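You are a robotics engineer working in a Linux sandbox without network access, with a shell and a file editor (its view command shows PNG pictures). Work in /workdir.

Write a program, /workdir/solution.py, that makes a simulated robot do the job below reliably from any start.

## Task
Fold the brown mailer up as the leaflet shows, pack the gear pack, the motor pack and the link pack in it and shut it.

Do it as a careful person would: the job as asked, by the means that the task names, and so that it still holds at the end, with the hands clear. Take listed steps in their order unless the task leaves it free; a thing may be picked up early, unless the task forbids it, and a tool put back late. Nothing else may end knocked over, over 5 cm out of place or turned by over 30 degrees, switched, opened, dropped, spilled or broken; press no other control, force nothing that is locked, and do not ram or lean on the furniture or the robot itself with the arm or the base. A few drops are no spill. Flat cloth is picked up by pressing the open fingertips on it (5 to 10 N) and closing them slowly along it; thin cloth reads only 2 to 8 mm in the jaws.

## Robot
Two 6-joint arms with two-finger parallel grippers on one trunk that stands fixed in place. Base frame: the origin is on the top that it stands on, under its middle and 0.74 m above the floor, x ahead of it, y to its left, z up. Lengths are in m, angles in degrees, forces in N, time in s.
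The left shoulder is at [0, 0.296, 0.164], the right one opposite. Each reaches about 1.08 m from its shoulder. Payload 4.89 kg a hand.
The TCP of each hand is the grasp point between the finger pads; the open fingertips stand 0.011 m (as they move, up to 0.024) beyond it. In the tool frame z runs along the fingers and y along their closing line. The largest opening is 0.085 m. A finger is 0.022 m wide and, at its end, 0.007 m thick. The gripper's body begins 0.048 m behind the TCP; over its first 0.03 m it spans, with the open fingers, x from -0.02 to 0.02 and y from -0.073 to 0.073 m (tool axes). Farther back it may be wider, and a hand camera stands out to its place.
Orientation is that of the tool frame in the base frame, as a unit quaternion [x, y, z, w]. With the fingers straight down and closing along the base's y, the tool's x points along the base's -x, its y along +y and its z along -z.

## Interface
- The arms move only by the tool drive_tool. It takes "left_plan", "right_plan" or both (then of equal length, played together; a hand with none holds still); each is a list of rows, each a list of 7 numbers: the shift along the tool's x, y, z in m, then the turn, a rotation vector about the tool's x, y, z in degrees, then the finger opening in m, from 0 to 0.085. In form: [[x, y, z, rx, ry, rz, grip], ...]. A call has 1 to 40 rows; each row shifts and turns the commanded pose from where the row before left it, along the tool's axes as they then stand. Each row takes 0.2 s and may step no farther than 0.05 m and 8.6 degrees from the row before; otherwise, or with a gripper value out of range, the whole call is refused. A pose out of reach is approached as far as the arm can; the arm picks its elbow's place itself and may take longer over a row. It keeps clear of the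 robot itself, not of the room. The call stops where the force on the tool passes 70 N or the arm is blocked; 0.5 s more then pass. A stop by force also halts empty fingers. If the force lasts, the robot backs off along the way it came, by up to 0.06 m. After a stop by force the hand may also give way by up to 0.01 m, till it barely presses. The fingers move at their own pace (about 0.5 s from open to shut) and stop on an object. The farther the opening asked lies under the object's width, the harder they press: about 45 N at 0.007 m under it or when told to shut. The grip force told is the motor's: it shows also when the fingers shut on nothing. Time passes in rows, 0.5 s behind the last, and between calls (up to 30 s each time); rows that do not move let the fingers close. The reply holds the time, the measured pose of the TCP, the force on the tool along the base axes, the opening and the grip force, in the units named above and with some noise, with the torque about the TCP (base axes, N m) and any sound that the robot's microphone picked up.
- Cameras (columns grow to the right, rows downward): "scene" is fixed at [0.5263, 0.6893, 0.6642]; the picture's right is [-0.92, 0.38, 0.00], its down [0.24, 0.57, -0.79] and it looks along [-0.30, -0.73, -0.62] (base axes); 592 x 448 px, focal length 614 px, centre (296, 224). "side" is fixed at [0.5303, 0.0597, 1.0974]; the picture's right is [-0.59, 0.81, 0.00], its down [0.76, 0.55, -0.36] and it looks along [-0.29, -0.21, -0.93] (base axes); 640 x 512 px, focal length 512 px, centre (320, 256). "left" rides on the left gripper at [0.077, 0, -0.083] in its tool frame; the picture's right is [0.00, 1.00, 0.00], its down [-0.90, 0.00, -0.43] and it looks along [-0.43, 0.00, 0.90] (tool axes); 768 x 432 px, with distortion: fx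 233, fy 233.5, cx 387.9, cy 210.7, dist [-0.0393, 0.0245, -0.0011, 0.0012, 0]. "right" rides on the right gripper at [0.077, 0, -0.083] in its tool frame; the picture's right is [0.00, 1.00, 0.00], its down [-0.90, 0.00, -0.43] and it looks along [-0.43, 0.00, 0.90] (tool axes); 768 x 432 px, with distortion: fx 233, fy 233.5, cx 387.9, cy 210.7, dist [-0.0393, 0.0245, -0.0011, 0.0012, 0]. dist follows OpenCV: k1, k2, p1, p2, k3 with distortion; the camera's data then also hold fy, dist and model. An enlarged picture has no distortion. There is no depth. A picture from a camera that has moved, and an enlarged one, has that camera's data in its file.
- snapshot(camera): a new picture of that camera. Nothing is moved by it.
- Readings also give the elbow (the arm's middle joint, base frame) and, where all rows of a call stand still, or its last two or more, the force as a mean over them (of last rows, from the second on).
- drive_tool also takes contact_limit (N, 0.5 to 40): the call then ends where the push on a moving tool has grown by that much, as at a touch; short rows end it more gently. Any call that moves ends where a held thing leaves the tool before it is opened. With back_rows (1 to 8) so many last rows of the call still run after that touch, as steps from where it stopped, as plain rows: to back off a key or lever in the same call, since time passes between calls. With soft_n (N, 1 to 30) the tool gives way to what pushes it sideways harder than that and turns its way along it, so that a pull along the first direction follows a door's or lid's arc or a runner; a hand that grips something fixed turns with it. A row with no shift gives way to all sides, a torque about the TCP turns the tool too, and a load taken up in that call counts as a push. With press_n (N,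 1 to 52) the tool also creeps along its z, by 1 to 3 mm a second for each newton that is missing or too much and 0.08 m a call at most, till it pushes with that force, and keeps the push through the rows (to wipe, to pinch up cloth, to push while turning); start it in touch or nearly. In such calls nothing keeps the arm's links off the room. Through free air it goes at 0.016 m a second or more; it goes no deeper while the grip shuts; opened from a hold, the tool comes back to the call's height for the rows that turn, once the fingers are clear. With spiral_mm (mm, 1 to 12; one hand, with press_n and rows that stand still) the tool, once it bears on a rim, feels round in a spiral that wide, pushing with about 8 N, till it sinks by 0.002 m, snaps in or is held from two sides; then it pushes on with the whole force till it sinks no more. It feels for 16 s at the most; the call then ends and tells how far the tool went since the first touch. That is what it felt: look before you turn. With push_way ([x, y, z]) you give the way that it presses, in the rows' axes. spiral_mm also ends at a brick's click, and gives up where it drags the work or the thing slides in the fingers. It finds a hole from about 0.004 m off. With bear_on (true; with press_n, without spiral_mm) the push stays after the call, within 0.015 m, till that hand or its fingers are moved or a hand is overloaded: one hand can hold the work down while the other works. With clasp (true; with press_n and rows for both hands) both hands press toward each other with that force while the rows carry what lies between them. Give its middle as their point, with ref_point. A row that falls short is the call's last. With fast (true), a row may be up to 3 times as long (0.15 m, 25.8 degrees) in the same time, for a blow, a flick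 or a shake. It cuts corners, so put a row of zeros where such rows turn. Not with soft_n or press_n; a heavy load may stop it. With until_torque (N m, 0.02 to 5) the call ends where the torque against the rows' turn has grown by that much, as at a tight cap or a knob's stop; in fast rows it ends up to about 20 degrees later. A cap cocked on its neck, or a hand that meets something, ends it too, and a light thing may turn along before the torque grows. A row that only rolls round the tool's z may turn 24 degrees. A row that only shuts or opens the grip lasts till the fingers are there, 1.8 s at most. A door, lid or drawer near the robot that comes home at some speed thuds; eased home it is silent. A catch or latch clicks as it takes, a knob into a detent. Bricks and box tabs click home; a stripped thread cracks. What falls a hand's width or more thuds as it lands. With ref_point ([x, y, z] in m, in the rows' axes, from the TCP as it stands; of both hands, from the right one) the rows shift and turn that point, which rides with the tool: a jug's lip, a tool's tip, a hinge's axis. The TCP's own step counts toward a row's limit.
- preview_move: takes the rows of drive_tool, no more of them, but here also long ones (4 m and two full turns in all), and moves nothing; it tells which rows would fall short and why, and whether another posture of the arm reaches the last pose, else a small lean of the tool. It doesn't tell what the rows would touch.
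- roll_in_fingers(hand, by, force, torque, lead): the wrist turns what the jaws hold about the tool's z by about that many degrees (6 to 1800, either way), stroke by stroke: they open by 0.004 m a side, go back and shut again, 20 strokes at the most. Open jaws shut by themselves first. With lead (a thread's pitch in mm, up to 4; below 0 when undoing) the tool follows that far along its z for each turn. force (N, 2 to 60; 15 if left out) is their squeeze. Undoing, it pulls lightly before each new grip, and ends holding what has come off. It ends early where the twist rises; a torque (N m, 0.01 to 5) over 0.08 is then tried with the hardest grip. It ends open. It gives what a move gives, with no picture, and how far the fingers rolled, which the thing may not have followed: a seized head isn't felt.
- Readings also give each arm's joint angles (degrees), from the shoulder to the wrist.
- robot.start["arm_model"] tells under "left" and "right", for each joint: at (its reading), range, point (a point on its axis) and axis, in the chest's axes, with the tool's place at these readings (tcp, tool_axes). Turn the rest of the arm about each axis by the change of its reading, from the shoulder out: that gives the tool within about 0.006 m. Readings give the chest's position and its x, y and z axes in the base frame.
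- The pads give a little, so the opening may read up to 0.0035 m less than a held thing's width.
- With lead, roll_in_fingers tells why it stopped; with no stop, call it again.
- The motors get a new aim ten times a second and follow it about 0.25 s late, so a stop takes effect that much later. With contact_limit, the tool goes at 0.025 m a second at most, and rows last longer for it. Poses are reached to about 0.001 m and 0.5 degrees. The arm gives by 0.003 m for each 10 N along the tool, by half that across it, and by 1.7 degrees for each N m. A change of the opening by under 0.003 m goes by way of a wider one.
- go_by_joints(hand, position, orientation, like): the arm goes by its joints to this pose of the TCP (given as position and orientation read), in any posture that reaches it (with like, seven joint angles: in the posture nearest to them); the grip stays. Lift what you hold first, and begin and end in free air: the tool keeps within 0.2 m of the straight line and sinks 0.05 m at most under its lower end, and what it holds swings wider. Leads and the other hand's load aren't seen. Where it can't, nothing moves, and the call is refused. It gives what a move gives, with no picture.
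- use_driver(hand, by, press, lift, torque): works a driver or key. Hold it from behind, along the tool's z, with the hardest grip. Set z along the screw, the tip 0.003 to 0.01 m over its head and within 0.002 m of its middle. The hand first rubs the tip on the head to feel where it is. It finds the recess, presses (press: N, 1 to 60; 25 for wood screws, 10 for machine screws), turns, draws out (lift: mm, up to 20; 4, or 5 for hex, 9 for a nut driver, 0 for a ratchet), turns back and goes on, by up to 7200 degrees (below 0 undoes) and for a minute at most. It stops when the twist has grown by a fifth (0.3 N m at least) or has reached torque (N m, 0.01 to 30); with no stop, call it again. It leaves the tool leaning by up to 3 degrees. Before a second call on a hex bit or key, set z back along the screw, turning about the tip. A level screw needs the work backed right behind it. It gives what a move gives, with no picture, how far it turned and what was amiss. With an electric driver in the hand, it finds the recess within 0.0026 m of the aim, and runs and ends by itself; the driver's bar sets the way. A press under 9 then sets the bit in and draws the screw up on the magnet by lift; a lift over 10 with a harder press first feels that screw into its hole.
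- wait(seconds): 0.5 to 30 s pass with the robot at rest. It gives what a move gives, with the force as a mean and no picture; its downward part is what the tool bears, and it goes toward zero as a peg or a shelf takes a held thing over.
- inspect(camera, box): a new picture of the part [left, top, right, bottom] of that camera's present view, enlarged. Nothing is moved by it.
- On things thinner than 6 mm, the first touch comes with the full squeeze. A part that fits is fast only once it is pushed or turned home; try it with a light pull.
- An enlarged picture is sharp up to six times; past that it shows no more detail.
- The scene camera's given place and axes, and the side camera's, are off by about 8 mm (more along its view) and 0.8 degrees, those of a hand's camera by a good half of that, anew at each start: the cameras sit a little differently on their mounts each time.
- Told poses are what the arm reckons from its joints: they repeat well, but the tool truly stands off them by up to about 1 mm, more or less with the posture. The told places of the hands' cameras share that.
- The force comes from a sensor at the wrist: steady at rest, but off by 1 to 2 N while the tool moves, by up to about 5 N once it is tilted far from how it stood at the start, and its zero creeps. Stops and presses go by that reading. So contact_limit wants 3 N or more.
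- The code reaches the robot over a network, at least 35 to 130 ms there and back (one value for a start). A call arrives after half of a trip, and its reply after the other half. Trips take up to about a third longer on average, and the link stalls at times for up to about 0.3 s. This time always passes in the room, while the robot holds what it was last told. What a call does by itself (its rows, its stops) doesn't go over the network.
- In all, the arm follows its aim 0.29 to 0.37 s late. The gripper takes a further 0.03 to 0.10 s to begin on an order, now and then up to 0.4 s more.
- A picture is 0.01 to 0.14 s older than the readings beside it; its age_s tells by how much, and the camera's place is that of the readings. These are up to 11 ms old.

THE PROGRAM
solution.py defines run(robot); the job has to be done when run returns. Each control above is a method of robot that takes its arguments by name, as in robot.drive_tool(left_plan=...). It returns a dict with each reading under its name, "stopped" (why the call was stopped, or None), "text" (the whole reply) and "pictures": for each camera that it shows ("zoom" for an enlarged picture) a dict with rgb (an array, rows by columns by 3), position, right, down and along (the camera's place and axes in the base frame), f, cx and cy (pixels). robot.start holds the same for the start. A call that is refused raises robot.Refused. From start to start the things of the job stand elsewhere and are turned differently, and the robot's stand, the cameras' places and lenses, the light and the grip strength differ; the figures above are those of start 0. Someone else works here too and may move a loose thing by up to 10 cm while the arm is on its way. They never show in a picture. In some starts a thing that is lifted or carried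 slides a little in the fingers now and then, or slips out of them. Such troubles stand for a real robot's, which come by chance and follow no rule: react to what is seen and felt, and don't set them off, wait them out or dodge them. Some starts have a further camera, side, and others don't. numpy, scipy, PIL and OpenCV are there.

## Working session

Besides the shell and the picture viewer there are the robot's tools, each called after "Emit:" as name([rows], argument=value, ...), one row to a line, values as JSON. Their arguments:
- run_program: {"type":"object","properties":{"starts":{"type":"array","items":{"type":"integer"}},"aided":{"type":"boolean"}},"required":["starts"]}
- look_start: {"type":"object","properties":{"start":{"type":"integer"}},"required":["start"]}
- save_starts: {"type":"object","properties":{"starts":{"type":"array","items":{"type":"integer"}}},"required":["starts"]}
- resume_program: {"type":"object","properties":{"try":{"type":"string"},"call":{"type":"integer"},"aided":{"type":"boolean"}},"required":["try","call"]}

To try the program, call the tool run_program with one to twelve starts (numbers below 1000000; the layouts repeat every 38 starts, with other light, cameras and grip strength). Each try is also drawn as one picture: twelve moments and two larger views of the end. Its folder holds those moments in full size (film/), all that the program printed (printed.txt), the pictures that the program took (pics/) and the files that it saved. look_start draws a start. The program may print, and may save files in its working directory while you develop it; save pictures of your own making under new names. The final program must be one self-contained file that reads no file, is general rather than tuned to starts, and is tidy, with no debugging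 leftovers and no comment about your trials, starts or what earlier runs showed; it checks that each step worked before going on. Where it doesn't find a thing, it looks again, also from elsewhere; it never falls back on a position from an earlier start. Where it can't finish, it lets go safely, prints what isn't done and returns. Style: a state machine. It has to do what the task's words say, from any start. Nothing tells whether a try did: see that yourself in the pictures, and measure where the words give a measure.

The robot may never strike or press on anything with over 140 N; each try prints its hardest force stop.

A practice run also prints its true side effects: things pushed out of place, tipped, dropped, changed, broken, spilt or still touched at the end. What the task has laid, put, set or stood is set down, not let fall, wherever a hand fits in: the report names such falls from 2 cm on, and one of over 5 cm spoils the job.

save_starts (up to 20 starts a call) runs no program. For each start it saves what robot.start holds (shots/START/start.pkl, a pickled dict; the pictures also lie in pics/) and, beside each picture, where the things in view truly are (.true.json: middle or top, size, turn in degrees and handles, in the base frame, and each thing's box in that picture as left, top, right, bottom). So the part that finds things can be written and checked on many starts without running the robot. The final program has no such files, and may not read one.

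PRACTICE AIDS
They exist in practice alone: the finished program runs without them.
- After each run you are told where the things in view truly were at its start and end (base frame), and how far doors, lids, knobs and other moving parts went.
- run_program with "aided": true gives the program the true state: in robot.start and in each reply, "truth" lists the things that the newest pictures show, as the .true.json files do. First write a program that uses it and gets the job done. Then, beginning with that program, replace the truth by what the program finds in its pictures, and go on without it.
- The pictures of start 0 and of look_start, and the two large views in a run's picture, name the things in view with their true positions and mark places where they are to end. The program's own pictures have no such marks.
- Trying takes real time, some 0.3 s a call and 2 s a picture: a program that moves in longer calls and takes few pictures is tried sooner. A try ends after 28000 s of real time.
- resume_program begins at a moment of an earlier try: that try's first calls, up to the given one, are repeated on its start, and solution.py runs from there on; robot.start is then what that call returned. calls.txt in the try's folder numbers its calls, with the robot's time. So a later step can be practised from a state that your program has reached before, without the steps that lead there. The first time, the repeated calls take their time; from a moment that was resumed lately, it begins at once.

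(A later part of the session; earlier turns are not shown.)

```bash
cd /workdir && cat dev/parts/f_packs* dev/parts/g_job* dev/parts/z_run*
```

```text
# ---------------------------------------------------------------- the packs

class Grasp(namedtuple('Grasp', 'hand camera tilt width')):
    """A hold on a pack. `camera` is in the pack's frame, and the wrist leans toward it by `tilt`."""

    def pose(self, place):
        return place.pose((0, 0, 2 + 11 * abs(sin(self.tilt))), self.camera, self.width, self.tilt * self.camera[:2])

    def hover(self, place):
        pose = self.pose(place)
        return shifted(pose, 35 * Z - 60 * pose.R[:, 2])._replace(grip=85)

    def fingers(self, place):
        """The points on the table that the open fingers reach out to."""
        return place.to_base([along * self.camera + finger * (self.width / 2 + 20) * np.cross(Z, self.camera)
                              for along in (-14, 14) for finger in SIGNS])

    def key(self, name):
        return name, self.hand, self.tilt, *self.camera

    @property
    def fits_in(self):
        """Whether the hand can go into the mailer with this hold."""
        return abs(self.tilt) <= 20 and self.camera[0] != 0


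class Clearance:
    """How far points on the table are from the nearest of some solids."""

    def __init__(self, solids):
        free = np.ones((600, 600), np.uint8)
        for solid in solids:
            cv2.fillConvexPoly(free, cv2.convexHull(self.cells(solid)), 0)
        self.gap = 3 * cv2.distanceTransform(free, cv2.DIST_L2, 5)

    @staticmethod
    def cells(points):
        return np.clip(points[:, :2] / 3 + 300.5, 0, 599).astype(np.int32)

    def __call__(self, points):
        return self.gap[tuple(self.cells(points).T[::-1])].min()


class Packer:
    """Picks packs up and sets them down, on the table or in the mailer."""

    CARRY_HEIGHT = 135
    # The outer packs lie this far from the mailer's middle: inside the wings, with finger room beside the third.
    BERTHS = {'gear': 58.5, 'link': -62}

    def __init__(self, rig, eyes):
        self.rig, self.eyes = rig, eyes
        self.held, self.failed = None, set()
        self.resting = {hand: arm.links(arm.inverse(rest_pose(hand))) for hand, arm in rig.arms.items()}

    def reaches(self, grasp, place):
        arm, hover, joints = self.rig.arms[grasp.hand], grasp.hover(place), None
        for pose in (grasp.pose(place), hover, shifted(hover, max(self.CARRY_HEIGHT - hover.p[2], 0) * Z)):
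            joints = arm.inverse(pose, joints)
            if arm.room(joints) < arm.ROOM:
                return False
            links = arm.links(joints)
            if links[8][0][2] < 40 or min(segment_gap(a, b) for a in links[2:]
                                          for b in self.resting[other(grasp.hand)]) < arm.ROOM:
                return False
        return True

    def neighbours(self, name):
        return [place.to_base(block(PACKS[pack])) for pack, place in self.eyes.packs.items() if place and pack != name]

    def grasps(self, name, place):
        """The holds that reach a pack, the more upright ones and those of the nearer hand first."""
        length, width, _ = PACKS[name]
        holds = [Grasp(hand, sign * camera, tilt, across) for camera, across in ((X, width), (Y, length))
                 for hand, sign, tilt in product(HANDS, SIGNS, range(-60, 61, 10)) if across < 75]
        holds.sort(key=lambda hold: abs(hold.tilt + 2) + 45 * (hold.width > width)
                   + 25 * (FLANK[hold.hand] * place.origin[1] < 0) + 200 * (hold.key(name) in self.failed))
        free = Clearance(self.neighbours(name) + [self.eyes.box.to_base(panel) for panel in mailer_shape(self.eyes.angles)
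                                                  if panel[:, 2].max() > 8])
        return (hold for hold in holds if free(hold.fingers(place)) > 0 and self.reaches(hold, place))

    def parking(self, name, place, solids):
        """A hold on a pack, and a place for it on the table that is clear of the solids."""
        free, corners = Clearance(solids + self.neighbours(name)), block(PACKS[name])
        spots = [Frame(x, y, yaw) for x, y, _ in grid((150, min(self.eyes.edge, 460) - 30), (-450, 451), 25)
                 for yaw in range(0, 360, 45)]
        spots = [spot for spot in spots if free(spot.to_base(corners)) > 24
                 and np.all(np.abs(spot.to_base(corners)[:, :2]) < (min(self.eyes.edge, 460) - 15, 480))]
        spots.sort(key=lambda spot: np.linalg.norm(spot.origin - place.origin) / 3
                   - min(np.hypot(spot.origin[0] - 60, abs(spot.origin[1]) - 420), 330)
                   - min(free(spot.to_base(corners)), 50))
        for grasp in self.grasps(name, place):
            for spot in [spot for spot in spots if free(grasp.fingers(spot)) > 6][:60]:
                if self.reaches(grasp, spot):
                    return grasp, spot
        raise Trouble(f'there is no way to move the {name} pack')

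    def approach(self, name, grasp):
        """Look at a pack from close by; False if it no longer lies where it was."""
        rig, eyes, before = self.rig, self.eyes, self.eyes.packs[name]
        rig.travel({other(grasp.hand): rest_pose(other(grasp.hand))}, 200)
        self.failed.add(grasp.key(name))
        rig.travel({grasp.hand: grasp.hover(before)}, self.CARRY_HEIGHT)
        place = eyes.packs[name] = find_pack(eyes.look(grasp.hand), name, eyes.table())
        return bool(place) and np.linalg.norm(place.origin - before.origin) < 12 and abs(self.align(name, before)) < 10

    def align(self, name, before):
        """Give a pack's frame the heading that is nearer to an earlier one; how far it has turned since."""
        place = self.eyes.packs[name]
        turn = wrap(place.yaw - before.yaw, 180)
        self.eyes.packs[name] = Frame(*place.origin[:2], before.yaw + turn)
        return turn

    def pick(self, name, grasp):
        rig, hand, place = self.rig, grasp.hand, self.eyes.packs[name]
        pose = grasp.pose(place)._replace(grip=min(grasp.width + 20, 85))
        self.eyes.packs[name] = None
        rig.move(hand, blend(pose, grasp.hover(place), 0.3)._replace(grip=pose.grip), speed=150)
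        blocked = rig.move(hand, pose, speed=25, contact_limit=8)
        if not blocked:
            rig.move(hand, pose._replace(grip=grasp.width - 7), rest=1)
        if blocked or abs(rig.pose(hand).grip - grasp.width + 1) > 3.5:
            rig.move(hand, rig.aim[hand]._replace(grip=pose.grip), grasp.hover(place)._replace(grip=pose.grip))
            raise Trouble(f'the fingers did not close on the {name} pack')
        self.held = grasp, place
        self.failed.clear()
        rig.loaded.add(hand)
        rig.move(hand, shifted(rig.aim[hand], 12 * Z), grasp.hover(place)._replace(grip=rig.aim[hand].grip))

    def set_down(self, pose, clear):
        """Lower the pack till it touches, and open the fingers by `clear` on each side."""
        rig, grasp = self.rig, self.held[0]
        hand, pose = grasp.hand, pose._replace(grip=rig.aim[grasp.hand].grip)
        rig.move(hand, shifted(pose, 26 * Z), speed=70)
        if rig.pose(hand).grip < grasp.width - 4.5:
            raise Trouble('the pack has slipped out of the fingers')
        rig.move(hand, shifted(pose, -2 * Z), speed=15, contact_limit=4)
        rig.loaded.clear()
        self.held = None
        rig.move(hand, shifted(rig.aim[hand], 0.5 * Z)._replace(grip=min(grasp.width + 2 * clear, 85)), rest=1)

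    def put(self, spot):
        rig, grasp = self.rig, self.held[0]
        hand, hover = grasp.hand, grasp.hover(spot)
        rig.travel({hand: hover._replace(grip=rig.aim[hand].grip)}, self.CARRY_HEIGHT)
        self.set_down(grasp.pose(spot), 7)
        rig.move(hand, shifted(rig.aim[hand], 12 * Z), hover._replace(grip=rig.aim[hand].grip))

    def stow(self, x):
        """Lay the pack across the mailer. Near a side wall the hand leans inward to clear that."""
        rig, box, grasp = self.rig, self.eyes.box, self.held[0]
        hand, side = grasp.hand, np.sign(x) * (abs(x) > 30)
        pose = shifted(grasp._replace(camera=-Y).pose(box), box.R @ (x, 5, CARD))
        pose = box.swung(pose, (x - side * grasp.width / 2, 0, CARD), -17 * side, Y)
        rig.travel({hand: shifted(pose, 95 * Z)._replace(grip=rig.aim[hand].grip)}, self.CARRY_HEIGHT)
        self.set_down(pose, 4 if side else 3)
        rig.move(hand, shifted(rig.aim[hand], 110 * Z))


# ---------------------------------------------------------------- the job

class State(Enum):
    SURVEY = 'finding the mailer and the packs'
    FRONT_WALL = 'raising the front wall'
    BACK_WALL = 'raising the back wall'
    RIGHT_EARS = 'folding the right ears in'
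    LEFT_EARS = 'folding the left ears in'
    LEFT_OUTER = 'raising the left side wall'
    RIGHT_OUTER = 'raising the right side wall'
    RIGHT_INNER = 'rolling the right inner wall over'
    LEFT_INNER = 'rolling the left inner wall over'
    GEAR = 'packing the gear pack'
    LINK = 'packing the link pack'
    MOTOR = 'packing the motor pack'
    RIGHT_WING = 'folding the right wing in'
    LEFT_WING = 'folding the left wing in'
    SHUT = 'tucking the lid in'
    DONE = 'done'


class Job:
    """Each state does one step and checks it. Success leads to the next state, trouble to another try."""

    TRIES = 4

    def __init__(self, robot):
        self.rig = Rig(robot)
        self.eyes = Eyes(self.rig)
        self.folder = Closer(self.rig, self.eyes)
        self.packer = Packer(self.rig, self.eyes)
        self.states = {
            State.SURVEY: (self.eyes.survey, State.FRONT_WALL),
            State.FRONT_WALL: (self.front_wall, State.BACK_WALL),
            State.BACK_WALL: (self.back_wall, State.RIGHT_EARS),
            State.RIGHT_EARS: (partial(self.ears, 1), State.LEFT_EARS),
            State.LEFT_EARS: (partial(self.ears, -1), State.LEFT_OUTER),
            State.LEFT_OUTER: (partial(self.outer_wall, -1), State.RIGHT_OUTER),
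            State.RIGHT_OUTER: (partial(self.outer_wall, 1), State.RIGHT_INNER),
            State.RIGHT_INNER: (partial(self.inner_wall, 1), State.LEFT_INNER),
            State.LEFT_INNER: (partial(self.inner_wall, -1), State.GEAR),
            State.GEAR: (partial(self.pack, 'gear'), State.LINK),
            State.LINK: (partial(self.pack, 'link'), State.MOTOR),
            State.MOTOR: (partial(self.pack, 'motor'), State.RIGHT_WING),
            State.RIGHT_WING: (partial(self.wing, 1), State.LEFT_WING),
            State.LEFT_WING: (partial(self.wing, -1), State.SHUT),
            State.SHUT: (self.shut, State.DONE)}

    def run(self, state=State.SURVEY):
        failures = 0
        while state is not State.DONE:
            step, following = self.states[state]
            try:
                if failures and self.eyes.box:
                    self.eyes.watch()
                step()
                state, failures = following, 0
            except Trouble as trouble:
                print(f'Trouble with {state.value}: {trouble}')
                failures += 1
                self.withdraw()
                if failures == self.TRIES:
                    left = list(State)[list(State).index(state):-1]
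                    print('Not done:', ', '.join(state.value for state in left))
                    return
        print('The mailer is folded, packed and shut.')

    def withdraw(self):
        """Set down what is held, let go of the mailer and lift both hands clear."""
        rig, folder, packer = self.rig, self.folder, self.packer
        if packer.held:
            grasp, place = packer.held
            if rig.pose(grasp.hand).grip > grasp.width - 4.5:
                with suppress(Trouble):
                    packer.put(place)
            packer.held = None
            rig.loaded.clear()
        for hand in sorted(HANDS, key=lambda hand: rig.force(hand)[2]):
            pose = rig.pose(hand)
            with suppress(Trouble):
                if pose.R[0, 2] < -0.8 and self.eyes.box.tip(pose)[1] > 0 and pose.p[2] < 130:
                    folder.leave_back(-FLANK[hand])
                folder.release(hand, min(pose.grip + 14, 85), 220)

    def require(self, crease, least, what):
        if self.eyes.angles[crease] < least:
            raise Trouble(f'{what} stands at only {self.eyes.angles[crease]:.0f} degrees')

    def clear_way(self):
        """Park the packs that the mailer or the hands would run into."""
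        eyes, packer, route = self.eyes, self.packer, self.folder.route()
        swept = [frame.to_base(panel) for frame in route for panel in mailer_shape({('wall', -1): 90})]
        swept += [eyes.box.to_base(panel) for panel in mailer_shape({})] + [route[-1].to_base(block((630, 120, 0)))]
        free, moved = Clearance(swept), False
        for name, size in PACKS.items():
            for _ in range(self.TRIES):
                if not eyes.packs[name]:
                    eyes.search(name)
                if free(eyes.packs[name].to_base(block(size))) > 10:
                    break
                moved = True
                self.park(name, swept)
            else:
                raise Trouble(f'the {name} pack is still in the way')
        return moved

    def park(self, name, solids):
        grasp, spot = self.packer.parking(name, self.eyes.packs[name], solids)
        if self.packer.approach(name, grasp):
            self.packer.pick(name, grasp)
            self.packer.put(spot)
            self.eyes.packs[name] = find_pack(self.eyes.look(grasp.hand), name, self.eyes.table())

    def front_wall(self):
        eyes, folder = self.eyes, self.folder
        self.clear_way()
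        eyes.watch()
        folder.raise_front()
        eyes.watch((('wall', -1), 90, 0, 120), *[(('ear', side, -1), -35, -60, 10) for side in SIGNS])
        self.require(('wall', -1), 80, 'the front wall')

    def back_wall(self):
        eyes, folder = self.eyes, self.folder
        folder.slide()
        eyes.watch(hands=['left'])
        folder.hold_front(-1)
        folder.release('right')
        folder.raise_back(1)
        eyes.watch((('wall', 1), 82, 0, 100), ('lid', -40, -70, 0),
                   *[(('ear', side, 1), -40, -60, 10) for side in SIGNS], hands=['right'])
        self.require(('wall', 1), 70, 'the back wall')

    def ears(self, side):
        eyes, folder = self.eyes, self.folder
        folder.let_go(folder.hand(-side), 110)
        folder.hold_floor(-side)
        for end in (-1, 1):
            if eyes.angles['ear', side, end] < 50:
                folder.fold_ear(side, end)
        folder.let_go(folder.hand(-side))
        eyes.watch(*[(('ear', side, end), 85, -50, 100) for end in SIGNS])
        for end in SIGNS:
            self.require(('ear', side, end), 50, 'an ear')

    def outer_wall(self, side):
        eyes, folder, holder = self.eyes, self.folder, self.folder.hand(-side)
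        folder.crease_inner(side)
        folder.let_go(holder, 110)
        folder.hold_floor(-side)
        folder.raise_side(side)
        folder.let_go(holder)
        eyes.angles['ridge', side] = 8
        eyes.watch((('outer', side), 40, 0, 70), (('inner', side), 25, 0, 60))
        self.require(('outer', side), 20, 'the side wall')

    def inner_wall(self, side):
        eyes, folder = self.eyes, self.folder
        if eyes.angles['inner', -side] == 90:
            folder.hold_ridge(-side)
        else:
            folder.hold_ears(-side)
        folder.roll_side(side)
        folder.let_go(folder.hand(-side), 170)
        folder.seat_side(side)
        folder.leave_side(side)
        eyes.angles.update({(wall, side): 90 for wall in STRIP} | {('ear', side, end): 90 for end in SIGNS})
        eyes.watch((('outer', side), 90, 20, 70))
        self.require(('outer', side), 90, 'the side wall')

    def pack(self, name):
        eyes, packer = self.eyes, self.packer
        x = packer.BERTHS.get(name, -3.5)
        for _ in range(self.TRIES):
            if eyes.packed(name):
                return
            if not eyes.packs[name]:
                eyes.search(name)
            grasp = next((grasp for grasp in packer.grasps(name, eyes.packs[name]) if grasp.fits_in), None)
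            if not grasp:
                self.park(name, [eyes.box.to_base(block((400, 340, 0)))])
            elif packer.approach(name, grasp):
                packer.pick(name, grasp)
                packer.stow(x)
                eyes.watch()
        if not eyes.packed(name):
            raise Trouble(f'the {name} pack is not in the mailer')

    def wing(self, side):
        eyes, folder = self.eyes, self.folder
        if folder.lid < -22:
            folder.raise_lid(side)
            eyes.watch(('lid', -3, -60, 30))
            self.require('lid', -22, 'the lid')
        folder.hold_lid(-side)
        folder.fold_wing(side)
        folder.release(folder.hand(-side), 40, 320)
        eyes.watch(('lid', 0, -30, 30), (('wing', side), 92, 0, 120))
        self.require(('wing', side), 80, 'the wing')

    def shut(self):
        eyes, folder = self.eyes, self.folder
        folder.back_stop(-1)
        if eyes.angles['tuck'] < 40:
            folder.fold_tuck(1)
        folder.shut(1)
        folder.leave_back(-1)
        eyes.angles['tuck'] = 90
        eyes.watch(('lid', 92, 0, 90), ('tuck', 90, 40, 90))
        self.require('lid', 80, 'the lid')
        self.require('tuck', 75, 'the tuck flap')


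def run(robot):
    Job(robot).run()
```

```bash
cd /workdir && cat dev/parts/c_model* dev/parts/c_sight*
```

```text
# ---------------------------------------------------------------- the things

HALF_LENGTH, HALF_WIDTH, DEPTH, CARD = 108.3, 66.5, 73.0, 3.0
LID_LENGTH = 129.0
STRIP = ('outer', 'ridge', 'inner')
PACKS = {'gear': vec(90, 55, 16), 'link': vec(70, 48, 16), 'motor': vec(80, 44, 17)}

Panel = namedtuple('Panel', 'parent hinge axis outline')


def blank():
    """The panels of the flat blank, each after the one that it hangs on."""
    def mirrored(half):
        return half + [(-x, y) for x, y in reversed(half)]

    def strip(side, half):
        return [(side * x, y) for y, x in mirrored([(y, x) for x, y in half])]

    panels = {'floor': (None, (0, 0), X, mirrored([(108.3, -66.5), (108.3, 66.5)]))}
    for end in SIGNS:
        panels['wall', end] = 'floor', (0, end * 66.5), end * X, mirrored([(105, end * 66.5), (105, end * 139.5)])
    panels['lid'] = ('wall', 1), (0, 139.5), X, mirrored([(97, 139.5), (97, 268.5)])
    panels['tuck'] = 'lid', (0, 268.5), X, mirrored([(92, 268.5), (92, 318), (87, 330), (75, 335)])
    for side in SIGNS:
        axis = -side * Y
        for end in SIGNS:
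            panels['ear', side, end] = ('wall', end), (side * 105, 0), axis, [
                (side * x, end * y) for x, y in ((105, 69.5), (167, 69.5), (167, 122), (142, 135), (105, 138))]
        panels['outer', side] = 'floor', (side * 108.3, 0), axis, strip(side, [(108.3, 67.5), (181.3, 67.5)])
        panels['ridge', side] = ('outer', side), (side * 181.3, 0), axis, strip(side, [(181.3, 63.4), (188, 63.4)])
        panels['inner', side] = ('ridge', side), (side * 188, 0), axis, strip(
            side, [(188, 63.2), (259, 60.5), (259, 47), (261.5, 46), (261.5, 24.5), (259, 23.5)])
        panels['wing', side] = 'lid', (side * 97, 0), axis, [
            (side * x, y) for x, y in ((97, 141.5), (110, 144), (123, 151), (140, 166.6), (160.5, 196),
                                       (160.5, 239.5), (97, 262))]
    return {name: Panel(parent, vec(*hinge, CARD / 2), axis, np.c_[outline, np.full(len(outline), CARD / 2)])
            for name, (parent, hinge, axis, outline) in panels.items()}


PANELS = blank()


def unfold(angles):
    """The turn and shift that take each panel from the flat blank to its place at these angles."""
    places = {None: (np.eye(3), np.zeros(3))}
    turns = Rotation.from_rotvec([panel.axis * angles.get(name, 0) for name, panel in PANELS.items()], degrees=True)
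    for (name, panel), turn in zip(PANELS.items(), turns.as_matrix()):
        R, t = places[panel.parent]
        places[name] = R @ turn, t + R @ (panel.hinge - turn @ panel.hinge)
    return [places[name] for name in PANELS]


def mailer_shape(angles):
    """The corners of each panel in the mailer's frame."""
    return [panel.outline @ R.T + t for panel, (R, t) in zip(PANELS.values(), unfold(angles))]


def block(size, lift=0):
    """The corners of a block that stands over the origin."""
    return np.array(list(product((-0.5, 0.5), (-0.5, 0.5), (0, 1)))) * size + lift * Z


def rim_points(spacing=5):
    """Points along the rims of the flat blank: their panel's number, their place and the rim's way."""
    rims = [(number, a + (b - a) * share, unit(b - a))
            for number, panel in enumerate(PANELS.values())
            for a, b in zip(panel.outline, np.roll(panel.outline, 1, axis=0))
            for share in np.linspace(0, 1, int(np.linalg.norm(b - a) / spacing) + 2)[1:-1]]
    return tuple(map(np.array, zip(*rims)))


# ---------------------------------------------------------------- sight

def grid(xs, ys, spacing, height=0):
    x, y = np.meshgrid(np.arange(*xs, spacing), np.arange(*ys, spacing))
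    return np.c_[x.ravel(), y.ravel(), np.full(x.size, height)].astype(float)


class Camera:
    """What has been learnt of a camera: the table's colour in it and the error of its mount."""

    def __init__(self):
        self.white, self.mount = None, np.zeros(6)


class View:
    """One picture. Its colours are log ratios: `warm` is nil on the table, `rosy` on table and card."""

    def __init__(self, picture, camera, hand=None):
        self.camera = camera
        self.position = np.array(picture['position']) * 1000
        self.axes = np.array([picture[key] for key in ('right', 'down', 'along')])
        self.focal = vec(picture['f'], picture.get('fy') or picture['f'])
        self.centre = vec(picture['cx'], picture['cy']) - 0.5
        self.dist = np.zeros(5) if picture.get('dist') is None else picture['dist']
        rgb = cv2.GaussianBlur(np.asarray(picture['rgb'], np.float32), (0, 0), 0.7)
        self.size = rgb.shape[:2]
        if camera.white is None:
            seen = self.sample(rgb, grid((100, 350), (-460, 460), 10))
            grey = seen[(seen.min(axis=1) > 40) & (seen.min(axis=1) > 0.75 * seen.max(axis=1))]
            camera.white = np.median(grey / grey.mean(axis=1)[:, None], axis=0) if len(grey) else np.ones(3)
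        red, green, blue = np.moveaxis(np.log(rgb / camera.white.astype(np.float32) + 4), 2, 0)
        self.warm, self.rosy = red - blue, 0.59 * red + 0.41 * blue - green
        self.hidden = (red < np.log(50)) & (np.abs(self.warm) < 0.3) & (self.rosy < 0.15)
        self.hidden = cv2.morphologyEx(self.hidden.astype(np.uint8), cv2.MORPH_OPEN, np.ones((5, 5))) > 0
        if hand is not None:
            self.hidden |= self.paint(gripper_shape(hand)) > 0

    def project(self, points):
        """Columns and rows of points in the base frame."""
        mount = self.camera.mount
        seen = ((points - self.position) @ self.axes.T - mount[:3]) @ cv2.Rodrigues(np.radians(mount[3:]))[0]
        x, y = (seen[:, :2] / np.maximum(seen[:, 2:], 1)).T
        r2 = np.minimum(x * x + y * y, 5)
        k1, k2, p1, p2, k3 = self.dist
        swell = 1 + r2 * (k1 + r2 * (k2 + r2 * k3)) + 2 * np.clip(p1 * y + p2 * x, -0.1, 0.1)
        return np.c_[x * swell + p2 * r2, y * swell + p1 * r2] * self.focal + self.centre

    def sample(self, image, points):
        """The values of an image at points in the base frame; zero out of view."""
        column, row = np.rint(self.project(points)).astype(int).T
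        inside = (row >= 0) & (row < self.size[0]) & (column >= 0) & (column < self.size[1])
        return (image[row * inside, column * inside].T * inside).T

    def paint(self, solids):
        """The pixels that these convex solids cover."""
        canvas = np.zeros(self.size, np.uint8)
        corners = np.rint(8 * np.clip(self.project(np.vstack(solids)), -3000, 3000)).astype(np.int32)
        for part in np.split(corners, np.cumsum([len(solid) for solid in solids[:-1]], dtype=int)):
            cv2.fillConvexPoly(canvas, cv2.convexHull(part), 1, shift=3)
        return canvas

    def votes(self, thing):
        """For each pixel: 1 where a thing shows, -1 where it does not and 0 where it could be hidden."""
        if thing == 'mailer':
            shows = (self.warm > 0.3) & (np.abs(self.rosy) < 0.11)
        elif thing == 'gear':
            shows = filled((self.warm < -0.3) & (self.rosy > -0.03 - 0.12 * self.warm ** 2) & (self.rosy < 0.11))
        else:
            weight = np.clip(self.rosy - 0.2, 0, 0.2) * ~self.hidden
            bluish = cv2.GaussianBlur((self.rosy - 0.59 * self.warm) * weight, (0, 0), 5) > 0
            shows = filled((self.rosy > 0.11) & ~self.hidden & (bluish == (thing == 'link')))
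        return np.where(self.hidden, 0, np.where(shows, 1, -1)).astype(np.int8)


def filled(mask):
    """The larger patches of a mask with their hollows filled: a pack's colour runs round a white label."""
    whole = np.zeros(mask.shape, np.uint8)
    for patch in cv2.findContours(mask.astype(np.uint8), cv2.RETR_EXTERNAL, cv2.CHAIN_APPROX_SIMPLE)[0]:
        if cv2.contourArea(patch) > 40:
            cv2.fillConvexPoly(whole, cv2.convexHull(patch), 1)
    return whole > 0


def gripper_shape(pose):
    """Solids round the fingers and the palm, a little too large."""
    half, reach = pose.grip / 2, finger_reach(pose.grip)
    tip = [(17, half - 6, reach + 7), (17, half + 14, reach + 7), (19, half - 6, reach - 42), (19, half + 24, reach - 38)]
    link = [(22, half - 6, reach - 42), (22, half + 36, reach - 42), (24, 80, -70), (24, 4, -72)]
    palm = [(24, 0, -56), (24, 34, -56), (24, 34, -75), (24, 0, -75)]
    return [np.array([(flank * x, finger * y, z) for x, y, z in part for flank in SIGNS]) @ pose.R.T + pose.p
            for part in (tip, link, palm) for finger in SIGNS]


def agreement(polls, frame, shape):
    """The sum of the votes under a shape's outline, over pairs of a view and its votes."""
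    solids = [frame.to_base(solid) for solid in shape]
    return sum(cv2.sumElems(view.paint(solids).view(np.int8) * votes)[0] for view, votes in polls)


def climb(polls, frame, shape, steps, radius):
    """Shift and turn a shape, by ever smaller steps, to where it agrees best with the votes."""
    place = vec(*frame.origin[:2], frame.yaw)
    best = agreement(polls, frame, shape)
    for step in steps:
        moved = True
        while moved:
            moved = False
            for way, sign in product(np.diag((step, step, np.degrees(step / radius))), SIGNS):
                score = agreement(polls, Frame(*place + sign * way), shape)
                if score > best:
                    best, place, moved = score, place + sign * way, True
    return Frame(*place), best


class OutlineFit:
    """Fits the mailer's place, the angles of its creases and the cameras' mounts to its outline."""

    NUMBER, POINT, WAY = rim_points()

    def __init__(self, views, frame, angles, slack, cameras=()):
        self.views, self.angles, self.creases, self.cameras = views, dict(angles), list(slack), cameras
        self.start = np.concatenate([(*frame.origin[:2], frame.yaw), [angles.get(name, 0) for name in slack],
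                                     *[camera.mount for camera in cameras]])
        self.spread = np.concatenate([(20, 20, 10), list(slack.values()), *[(6, 6, 6, 1, 1, 1)] * len(cameras)])
        values = self.start.copy()
        for reach in (9, 6, 4, 3, 3):
            self._adopt(values)
            matches = [self._match(view, reach) for view in views]
            miss = self._miss(matches, values)
            slopes = np.column_stack([(self._miss(matches, values + 0.05 * way) - miss) / 0.05
                                      for way in np.eye(len(values))])
            step = np.zeros(len(values))
            for _ in range(8):
                weights = 0.2 / (1 + ((miss + slopes @ step) / (reach / 5)) ** 2)
                step = np.linalg.solve(slopes.T * weights @ slopes + np.diag(self.spread ** -2.0),
                                       (self.start - values) / self.spread ** 2 - slopes.T * weights @ miss)
            values += step
        self.residual = self._miss(matches, values)
        self.matched = np.sum(np.abs(self.residual) < 1.5)
        self.share = self.matched / max(sum(match[-1] for match in matches), 1)
        self.matches = matches

    def _adopt(self, values):
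        self.frame = Frame(*values[:3])
        self.angles.update(zip(self.creases, values[3:]))
        for camera, mount in zip(self.cameras, values[3 + len(self.creases):].reshape(-1, 6)):
            camera.mount = mount.copy()
        self.turns, shifts = (np.array(part)[self.NUMBER] for part in zip(*unfold(self.angles)))
        self.points = self.frame.to_base(np.einsum('nij,nj->ni', self.turns, self.POINT) + shifts)

    def _match(self, view, reach):
        """Look across each rim that should stand against the background for the place where the card ends."""
        faces = self.turns[:, :, 2] @ self.frame.R.T
        skin = faces * CARD / 2 * np.sign(np.sum(faces * (view.position - self.points), axis=1))[:, None]
        at = view.project(self.points + skin)
        way = view.project(self.points + skin + np.einsum('nij,nj->ni', self.turns, self.WAY) @ self.frame.R.T) - at
        out = way[:, ::-1] * (1, -1) / (np.linalg.norm(way, axis=1)[:, None] + 1e-9)

        def across(image, offsets, beyond):
            where = at[:, None] + out[:, None] * np.reshape(offsets, (-1, 1))
            return map_coordinates(image.astype(np.float32), where.T[::-1], order=1, cval=beyond).T

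        covered = across(view.paint([self.frame.to_base(solid) for solid in mailer_shape(self.angles)]),
                         (-6, -3.5, 3.5, 6), 0) @ (1, 1, -1, -1)
        out *= np.sign(covered)[:, None]
        offsets = np.arange(-reach - 1.5, reach + 1.6, 0.5)
        due = (np.abs(covered) > 1.9) & (across(view.hidden, offsets, 1).max(axis=1) < 0.5)
        profile = across(np.clip(view.warm, 0, 0.55), offsets, 0)
        drop = profile[:, :-6] - profile[:, 6:]
        peak = np.argmax(drop, axis=1)
        found = due & (drop.max(axis=1) > 0.17) & (peak > 0) & (peak < drop.shape[1] - 1)
        hump = np.clip(drop - 0.7 * drop.max(axis=1)[:, None], 0, None)
        hump *= np.abs(np.arange(drop.shape[1]) - peak[:, None]) < 5
        edge = at + out * (hump @ offsets[3:-3] / (hump.sum(axis=1) + 1e-9))[:, None]
        return found, skin[found], edge[found], out[found], due.sum()

    def _miss(self, matches, values):
        self._adopt(values)
        return np.concatenate([np.sum((view.project(self.points[found] + skin) - edge) * out, axis=1)
                               for view, (found, skin, edge, out, _) in zip(self.views, matches)])


def find_mailer(views, angles, near=None):
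    """The mailer's rough place: sought from `near`, or else all over the table."""
    polls, shape = [(view, view.votes('mailer')) for view in views], mailer_shape(angles)
    if near is None:
        cells = grid((-50, 520), (-500, 500), 10, CARD)
        cells = cells[sum(view.sample(votes, cells) for view, votes in polls) > 0]
        if len(cells) < 100:
            raise Trouble('the mailer is not in sight')
        middle = np.mean([panel.mean(axis=0) for panel in shape], axis=0)
        near = max((Frame(*(cells.mean(axis=0) - rot(Z, yaw) @ middle)[:2], yaw) for yaw in range(-180, 180, 10)),
                   key=lambda frame: agreement(polls, frame, shape))
    return climb(polls, near, shape, (16, 8, 4, 2), 200)[0]


def find_angle(views, frame, angles, crease, low, high):
    """The angle of a crease. The one that was expected stands unless another agrees clearly better."""
    polls = [(view, view.votes('mailer')) for view in views]
    return max(np.r_[angles[crease], np.arange(low, high + 1, 4)],
               key=lambda angle: agreement(polls, frame, mailer_shape({**angles, crease: angle}))
               - 2 * abs(angle - angles[crease]))


def find_pack(views, name, cells, screens=()):
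    """A pack's place on one of the cells, or None. `screens` has the solids that hide it in each view."""
    size = PACKS[name]
    polls, shape = [(view, view.votes(name)) for view in views], [block(size, cells[0, 2])]
    for (view, votes), solids in zip(polls, screens):
        if solids:
            votes[view.paint(solids) > 0] = 0
    tally = np.array([view.sample(votes, cells + size[2] * Z) for view, votes in polls])
    cells = cells[2 * (tally > 0).sum(axis=0) > (tally < 0).sum(axis=0)]
    if len(cells) < 12:
        return None
    close = np.linalg.norm(cells[:, None] - cells, axis=2) < 50
    x, y, _ = cells[close[np.argmax(close.sum(axis=1))]].mean(axis=0)
    frame = max((Frame(x, y, yaw) for yaw in range(0, 180, 10)), key=lambda frame: agreement(polls, frame, shape))
    frame = climb(polls, frame, shape, (6, 3, 1.5, 0.6), 35)[0]
    for view, votes in polls:
        if agreement([(view, votes)], frame, shape) > 0.4 * view.paint([frame.to_base(shape[0])]).sum() > 60:
            return frame
    return None


def find_table_edge(views):
    """How far ahead the table ends; infinite where no edge shows."""
    xs, steps = np.arange(300, 580, 2), []
    cells = grid((300, 580), (-480, 480), 2)
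    for view in views:
        clear = view.sample(~view.hidden & (np.abs(view.warm) < 0.25), cells).reshape(-1, len(xs))
        warm = view.sample(view.warm, cells).reshape(-1, len(xs))
        steps.append(np.ma.array(warm[:, 6:] - warm[:, :-6], mask=~(clear[:, 6:] & clear[:, :-6])))
    step = np.convolve(np.ma.median(np.ma.vstack(steps), axis=0).filled(0), np.ones(5) / 5, 'same')
    return xs[np.argmax(step) + 3] if step.max() > 0.04 else np.inf


class Eyes:
    """Takes the pictures and keeps what they showed: the mailer's place and angles, the packs, the table."""

    # Where the left hand looks from: x, y, z and the bearing of its camera. The right hand mirrors it.
    SURVEY = ((430, 230, 280, 5), (300, 190, 250, 90), (330, 190, 220, 180))
    SEARCH = ((330, 330, 260, 180), (220, 130, 240, 135), (370, 480, 250, 150), (430, 230, 280, 5))

    def __init__(self, rig):
        self.rig, self.cameras = rig, defaultdict(Camera)
        self.views, self.box, self.edge = [], None, np.inf
        self.angles, self.packs = dict.fromkeys(PANELS, 0), {}

    def look(self, *names):
        return [View(self.rig.robot.snapshot(camera=name)['pictures'][name], self.cameras[name],
                     self.rig.pose(name) if name in HANDS else None) for name in names]

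    def look_from(self, x, y, z, camera, hands=HANDS, middle=0):
        """Take pictures from either side of a middle line; where that lies aside, only the farther hand follows it."""
        self.rig.travel({hand: ROOM.pose((x, flank * (y + min(flank * middle, 0)), z), (cos(camera), flank * sin(camera), 0), 85)
                         for hand, flank in FLANK.items() if hand in hands}, z)
        return self.look(*hands)

    def survey(self):
        """Find everything. The flat blank, seen from several sides, also tells how the cameras sit."""
        self.views = views = [view for place in self.SURVEY for view in self.look_from(*place)]
        fit = OutlineFit(views, find_mailer(views, self.angles), self.angles, {}, [self.cameras[hand] for hand in HANDS])
        if fit.share < 0.8:
            self.cameras.clear()
            raise Trouble('the pictures do not agree on where the mailer lies')
        self.box, self.edge = fit.frame, find_table_edge(views)
        self.packs = {name: find_pack(views, name, self.table()) for name in PACKS}

    def table(self):
        """The cells of the table outside the mailer."""
        cells = grid((-80, min(self.edge, 520)), (-660, 660), 5)
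        return cells[np.any(np.abs(self.box.to_local(cells)[:, :2]) > (HALF_LENGTH, HALF_WIDTH), axis=1)]

    def watch(self, *creases, hands=HANDS):
        """Look at the mailer from above. Each of `creases` has been moved: (name, expected, least, most)."""
        x, y, _ = self.box.origin
        self.views = views = self.look_from(max(x, 315) - 30, 180, 220, 90, hands, np.clip(y, -60, 60))
        self.angles.update((name, expected) for name, expected, _, _ in creases)
        for name, _, least, most in creases:
            self.angles[name] = find_angle(views, self.box, self.angles, name, least, most)
        slack = {name: 6 for name, angle in self.angles.items()
                 if name != 'floor' and not (name[0] in STRIP and angle in (0, 90))}
        fit = OutlineFit(views, self.box, self.angles, slack)
        if fit.share < 0.75:
            again = OutlineFit(views, find_mailer(views, self.angles, self.box), self.angles, slack)
            fit = max(fit, again, key=lambda fit: fit.share)
        if fit.share < 0.45:
            raise Trouble('the mailer does not look as it should')
        self.box, self.angles = fit.frame, fit.angles

    def search(self, name):
        """Find a pack on the table, from one place after another."""
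        fixed = [camera for camera in self.rig.robot.start['pictures'] if camera not in HANDS]
        rounds = chain((self.look_from(*place) for place in self.SEARCH), map(self.look, fixed))
        for view in chain.from_iterable(rounds):
            self.packs[name] = find_pack([view], name, self.table())
            if self.packs[name]:
                return
        raise Trouble(f'the {name} pack is not in sight')

    def packed(self, name):
        """Where the last pictures of the mailer show a pack in it, or None."""
        walls = dict(zip(PANELS, mailer_shape(self.angles)))
        screens = []
        for view in self.views:
            x, y, _ = self.box.to_local(view.position)
            near = [(wall, side) for wall in STRIP for side in SIGNS if side * x > 100]
            near += [('wall', end) for end in SIGNS if end * y > HALF_WIDTH]
            screens.append([self.box.to_base(walls[wall]) for wall in near])
        return find_pack(self.views, name, self.box.to_base(grid((-96, 100), (-60, 64), 4, CARD)), screens)
```

```bash
cd /workdir; cat dev/aid.py dev/e4.py dev/build; ls; ls runs 2>/dev/null | tail -20
```

```text
np.set_printoptions(precision=1,suppress=True,linewidth=220)
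class Spy:
    """dev wrapper: keeps truth, logs every call"""
    def __init__(s,robot,log=True):
        s.r=robot; s.start=robot.start; s.Refused=robot.Refused; s.T={}; s.log=log; s.n=0; s.shown={}; s.note(robot.start); s.after=None
    def note(s,r):
        for t in r.get('truth') or []: s.T[t['name'].replace('brown mailer ','')]=t
        return r
    def frame(s,n='brown mailer'):
        m=s.T[n]; return Frame(m['centre'][0]*1000,m['centre'][1]*1000,m['yaw'])
    def state(s):
        out=[]
        for n,t in s.T.items():
            if 'now' in t:
                if abs(t['now']-s.shown.get(n,0))>0.7: s.shown[n]=t['now']; out.append(''.join(w[0] for w in n.split()).upper()+f"={t['now']:.0f}")
            elif 'tilt' in t and n.endswith(('mailer','pack')):
                k=(*[round(c*1000) for c in t['centre']],round(t['yaw']),t['tilt'])
                if k!=s.shown.get(n): s.shown[n]=k; out.append(n[:5]+str(k).replace(' ',''))
        return ' '.join(out)
    def drive_tool(s,**k):
        r=s.note(s.r.drive_tool(**k)); s.n+=1
        if s.log:
            import sys
            f=sys._getframe(1)
            while f.f_code.co_name in('_send','drive','move','travel','press'): f=f.f_back
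            B=s.frame() if 'brown mailer' in s.T else Frame(0,0,0); txt=''
            for h in HANDS:
                if h+'_plan' in k:
                    P=Pose(np.array(r[h+'_position'])*1000,Rotation.from_quat(r[h+'_orientation']).as_matrix(),r[h+'_width']*1000)
                    txt+=f" {h[0].upper()}({','.join('%.1f'%v for v in B.tip(P))}) F({','.join('%.0f'%v for v in np.array(r[h+'_ft_force'])@B.R)}) w{P.grip:.0f}"
            st=r['stopped'] or ''; st='TOUCH' if 'as much as' in st else st[:90]
            snd=' '.join(l for l in r['text'].split('\n') if re.search('click|thud|sound|hear|crack',l))[-100:]
            print(f"{s.n} {r['t']:.0f}s {f.f_code.co_name}{txt} {st} {snd} | {s.state()}")
        if s.after: s.after()
        return r
    def __getattr__(s,n):
        def f(**k):
            s.n+=1; return s.note(getattr(s.r,n)(**k))
        return f
def quiet(): print(' '*2600)
import pickle,base64,zlib
def tname(k):
    if k in('lid','tuck'): return {'lid':'lid','tuck':'tuck flap'}[k]
    if k[0]=='wall': return ('back' if k[1]>0 else 'front')+' wall'
    return ('right ' if k[1]>0 else 'left ')+{'outer':'outer wall','ridge':'wall top','inner':'inner wall','wing':'lid wing','ear':('back' if k[-1]>0 else 'front')+' ear'}[k[0]]
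def fr(f): return f and (float(f.origin[0]),float(f.origin[1]),float(f.yaw))
def eyes_state(e): return dict(cams={n:([float(x) for x in c.white],[float(x) for x in c.mount]) for n,c in e.cameras.items()},box=fr(e.box),edge=float(e.edge),angles={k:float(v) for k,v in e.angles.items()},packs={k:fr(v) for k,v in e.packs.items()})
def set_eyes(e,d):
    for n,(w,m) in d['cams'].items(): e.cameras[n].white=np.array(w); e.cameras[n].mount=np.array(m)
    e.box=d['box'] and Frame(*d['box']); e.edge=d['edge']; e.angles=dict(d['angles']); e.packs={k:v and Frame(*v) for k,v in d['packs'].items()}
class Halt(BaseException): pass
def dev_run(robot,memo=None,until=None,on_state=None,spy=None,save=True,prep=None):
    spy=spy or Spy(robot); job=Job(spy); e=job.eyes; LOG={'states':[],'looks':[],'watch':[]}
    def dump():
        if save: pickle.dump(LOG,open('log.pkl','wb'))
    look,watch=e.look,e.watch
    def look2(*names):
        v=look(*names)
        for n in names: LOG['looks'].append((n,tuple(job.rig.pose(n)) if n in HANDS else None,{k:{a:b for a,b in t.items() if a in('centre','yaw','tilt','now')} for k,t in spy.T.items()},eyes_state(e)))
        return v
    def watch2(*cr,**k):
        LOG['watch'].append((len(LOG['looks']),eyes_state(e),cr,k))
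        try: watch(*cr,**k)
        finally:
            out=f'   SEE ({e.box.origin[0]:.0f},{e.box.origin[1]:.0f},{e.box.yaw:.1f}) q={getattr(OutlineFit,"last",0):.2f}'
            if 'brown mailer' in spy.T: B=spy.frame(); d=B.to_local(e.box.origin); out+=f' err({d[0]:.1f},{d[1]:.1f},{wrap(e.box.yaw-B.yaw):.1f})'
            for n,a in e.angles.items():
                if n!='floor':
                    t=spy.T.get(tname(n),{}).get('now')
                    if (abs(a-t)>3 if t is not None else abs(a-LOG['watch'][-1][1]['angles'][n])>4) or n in [c[0] for c in cr]: out+=' '+''.join(w[0] for w in tname(n).split()).upper()+f'={a:.0f}'+(f'/{t:.0f}' if t is not None else '')
            print(out)
    e.look,e.watch=look2,watch2
    if not hasattr(OutlineFit,'last'):
        init=OutlineFit.__init__; OutlineFit.last=0
        def init2(s,*a,**k): init(s,*a,**k); OutlineFit.last=s.share
        OutlineFit.__init__=init2
    for st,(step,nxt) in list(job.states.items()):
        def step2(st=st,step=step):
            m=dict(state=st.name,call=spy.n+(memo['call'] if memo else 0),eyes=eyes_state(e),grips={h:float(job.rig.aim[h].grip) for h in HANDS}); LOG['states'].append(m); dump()
            print('==',st.name,m['call'])
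            if on_state: on_state(m)
            if st.name==until: raise Halt
            return step()
        job.states[st]=step2,nxt
    if prep: prep(job,spy)
    try:
        if memo:
            set_eyes(e,memo['eyes'])
            for h in HANDS: job.rig.aim[h]=job.rig.aim[h]._replace(grip=memo['grips'][h])
            e.views=e.look(*HANDS); job.run(State[memo['state']])
        else: job.run()
    except Halt: pass
    finally: dump()
    spy.shown={}; print('END',spy.state())
    return job
def run(robot):
    try: dev_run(robot)
    finally: quiet()
#!/bin/bash
# dev/build [experiment file]: without one, the final program
cd /workdir
if [ -n "$1" ]; then cat dev/parts/[a-h]_*.py dev/aid.py "$1" > solution.py; else cat dev/parts/*.py > solution.py; fi
python3 -m py_compile solution.py && wc -l solution.py; rm -rf __pycache__
dev
pics
runs
shots
solution.py
start0
021_start34
022_start34
023_start34
024_start0
024_start14
024_start16
024_start18
024_start22
024_start23
024_start33
024_start7
025_start0
025_start19
025_start34
025_start6
026_start6
027_start0
027_start22
027_start34
027_start7
```

```bash
cd /workdir && cat dev/g dev/p; ls runs/027_start22 runs/027_start22/film; grep -n "== " runs/027_start22/printed.txt; grep -n "== " runs/027_start7/printed.txt
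```

```text
#!/bin/bash
# dev/g run from to : lines of calls from..to
sed 's/ *$//' /workdir/runs/$1/printed.txt | awk -v a=$2 -v b=$3 '$1~/^[0-9]+$/{n=$1} n>=a&&n<=b' | sed 's/  */ /g' | cut -c1-${W:-170} | grep -v '^ *$'
#!/bin/bash
d=$(ls -d /workdir/runs/*/ | tail -${1:-1}); for x in $d; do echo "== $x"; sed 's/ *$//' $x/printed.txt | cut -c1-${W:-420} | grep -v '^$'; done
runs/027_start22:
calls.txt
film
film.png
log.pkl
pics
printed.txt
solution.py

runs/027_start22/film:
00_0s.png
01_27s.png
02_49s.png
03_97s.png
04_125s.png
05_158s.png
06_201s.png
07_252s.png
08_322s.png
09_444s.png
10_550s.png
11_659s.png
1:== SURVEY 0
5:== FRONT_WALL 9
37:== BACK_WALL 44
59:== RIGHT_EARS 65
78:== LEFT_EARS 84
96:== LEFT_OUTER 102
119:== RIGHT_OUTER 125
142:== RIGHT_INNER 148
165:== LEFT_INNER 171
183:== LEFT_INNER 188
209:== GEAR 214
223:== LINK 229
248:== MOTOR 257
263:== RIGHT_WING 273
290:== RIGHT_WING 301
303:== LEFT_WING 314
316:== SHUT 327
1:== SURVEY 0
5:== FRONT_WALL 9
32:== BACK_WALL 37
54:== RIGHT_EARS 58
73:== LEFT_EARS 77
91:== LEFT_OUTER 95
116:== RIGHT_OUTER 120
141:== RIGHT_INNER 145
171:== LEFT_INNER 175
193:== GEAR 197
207:== LINK 212
221:== MOTOR 227
235:== RIGHT_WING 242
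262:== RIGHT_WING 270
282:== RIGHT_WING 290
302:== RIGHT_WING 310
```

```bash
cd /workdir && cat dev/lj.py dev/scan dev/scanrep; wc -l dev/sim.py; nproc; cat shots/22/*scene*.true.json 2>/dev/null | head -c 3000; ls shots/22 shots/22/pics
```

```text
"""local job: lj.py start [from-state|-] [until-state] ; states cached in /tmp/js"""
import sys,os,pickle; sys.path.insert(0,'/workdir/dev')
from loc import *
start=int(sys.argv[1]); a=sys.argv[2] if len(sys.argv)>2 else '-'; b=sys.argv[3] if len(sys.argv)>3 else None
os.makedirs('/tmp/js',exist_ok=True)
s=Sim(start,edge=float(os.environ.get('EDGE',.364 if start==33 else .9 if start==16 else .464))); memo=None
if a!='-': s.load(f'/tmp/js/{start}_{a}.sim'); memo=pickle.load(open(f'/tmp/js/{start}_{a}.memo','rb'))
spy=Spy(s); spy.after=s.report
seen={a}
def on_state(m):
    if m['state'] not in seen: seen.add(m['state']); s.save(f"/tmp/js/{start}_{m['state']}.sim"); pickle.dump(m,open(f"/tmp/js/{start}_{m['state']}.memo",'wb'))
if os.environ.get('FILM'): s.film_dt=float(os.environ['FILM']); s.view=eval(os.environ.get('VIEW','(35,30)'))
try: dev_run(s,memo,b,on_state,spy,save=False)
finally: s.sheet()
#!/bin/bash
# dev/scan until-state starts...
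u=$1; shift; mkdir -p /tmp/scan; cd /workdir
printf '%s\n' "$@" | xargs -P2 -I{} sh -c "OMP_NUM_THREADS=1 timeout 500 python3 dev/lj.py {} - $u > /tmp/scan/{}.txt 2>&1"
#!/usr/bin/env python3
import sys,re,collections
for s in sys.argv[1:] or range(38):
    t=open(f'/tmp/scan/{s}.txt').read(); w={}
    for l in re.findall('WARN (.*)',t):
        for k,v in eval(l).items():
            if 'table' not in k and not('cam-sh' in k and v>15): w[k]=min(w.get(k,999),v)
    print(s,re.findall('== (.*)',t)[-1],dict(collections.Counter(x[:90] for x in re.findall(r'(?:Trouble with |\w*Error)(.*)',t))) or '',w or '',end=' | ')
print()
287 dev/sim.py
2
shots/22:
pics
start.pkl

shots/22/pics:
000_left.json
000_left.png
000_left.true.json
000_right.json
000_right.png
000_right.true.json
000_scene.json
000_scene.png
000_scene.true.json
000_side.json
000_side.png
000_side.true.json
```

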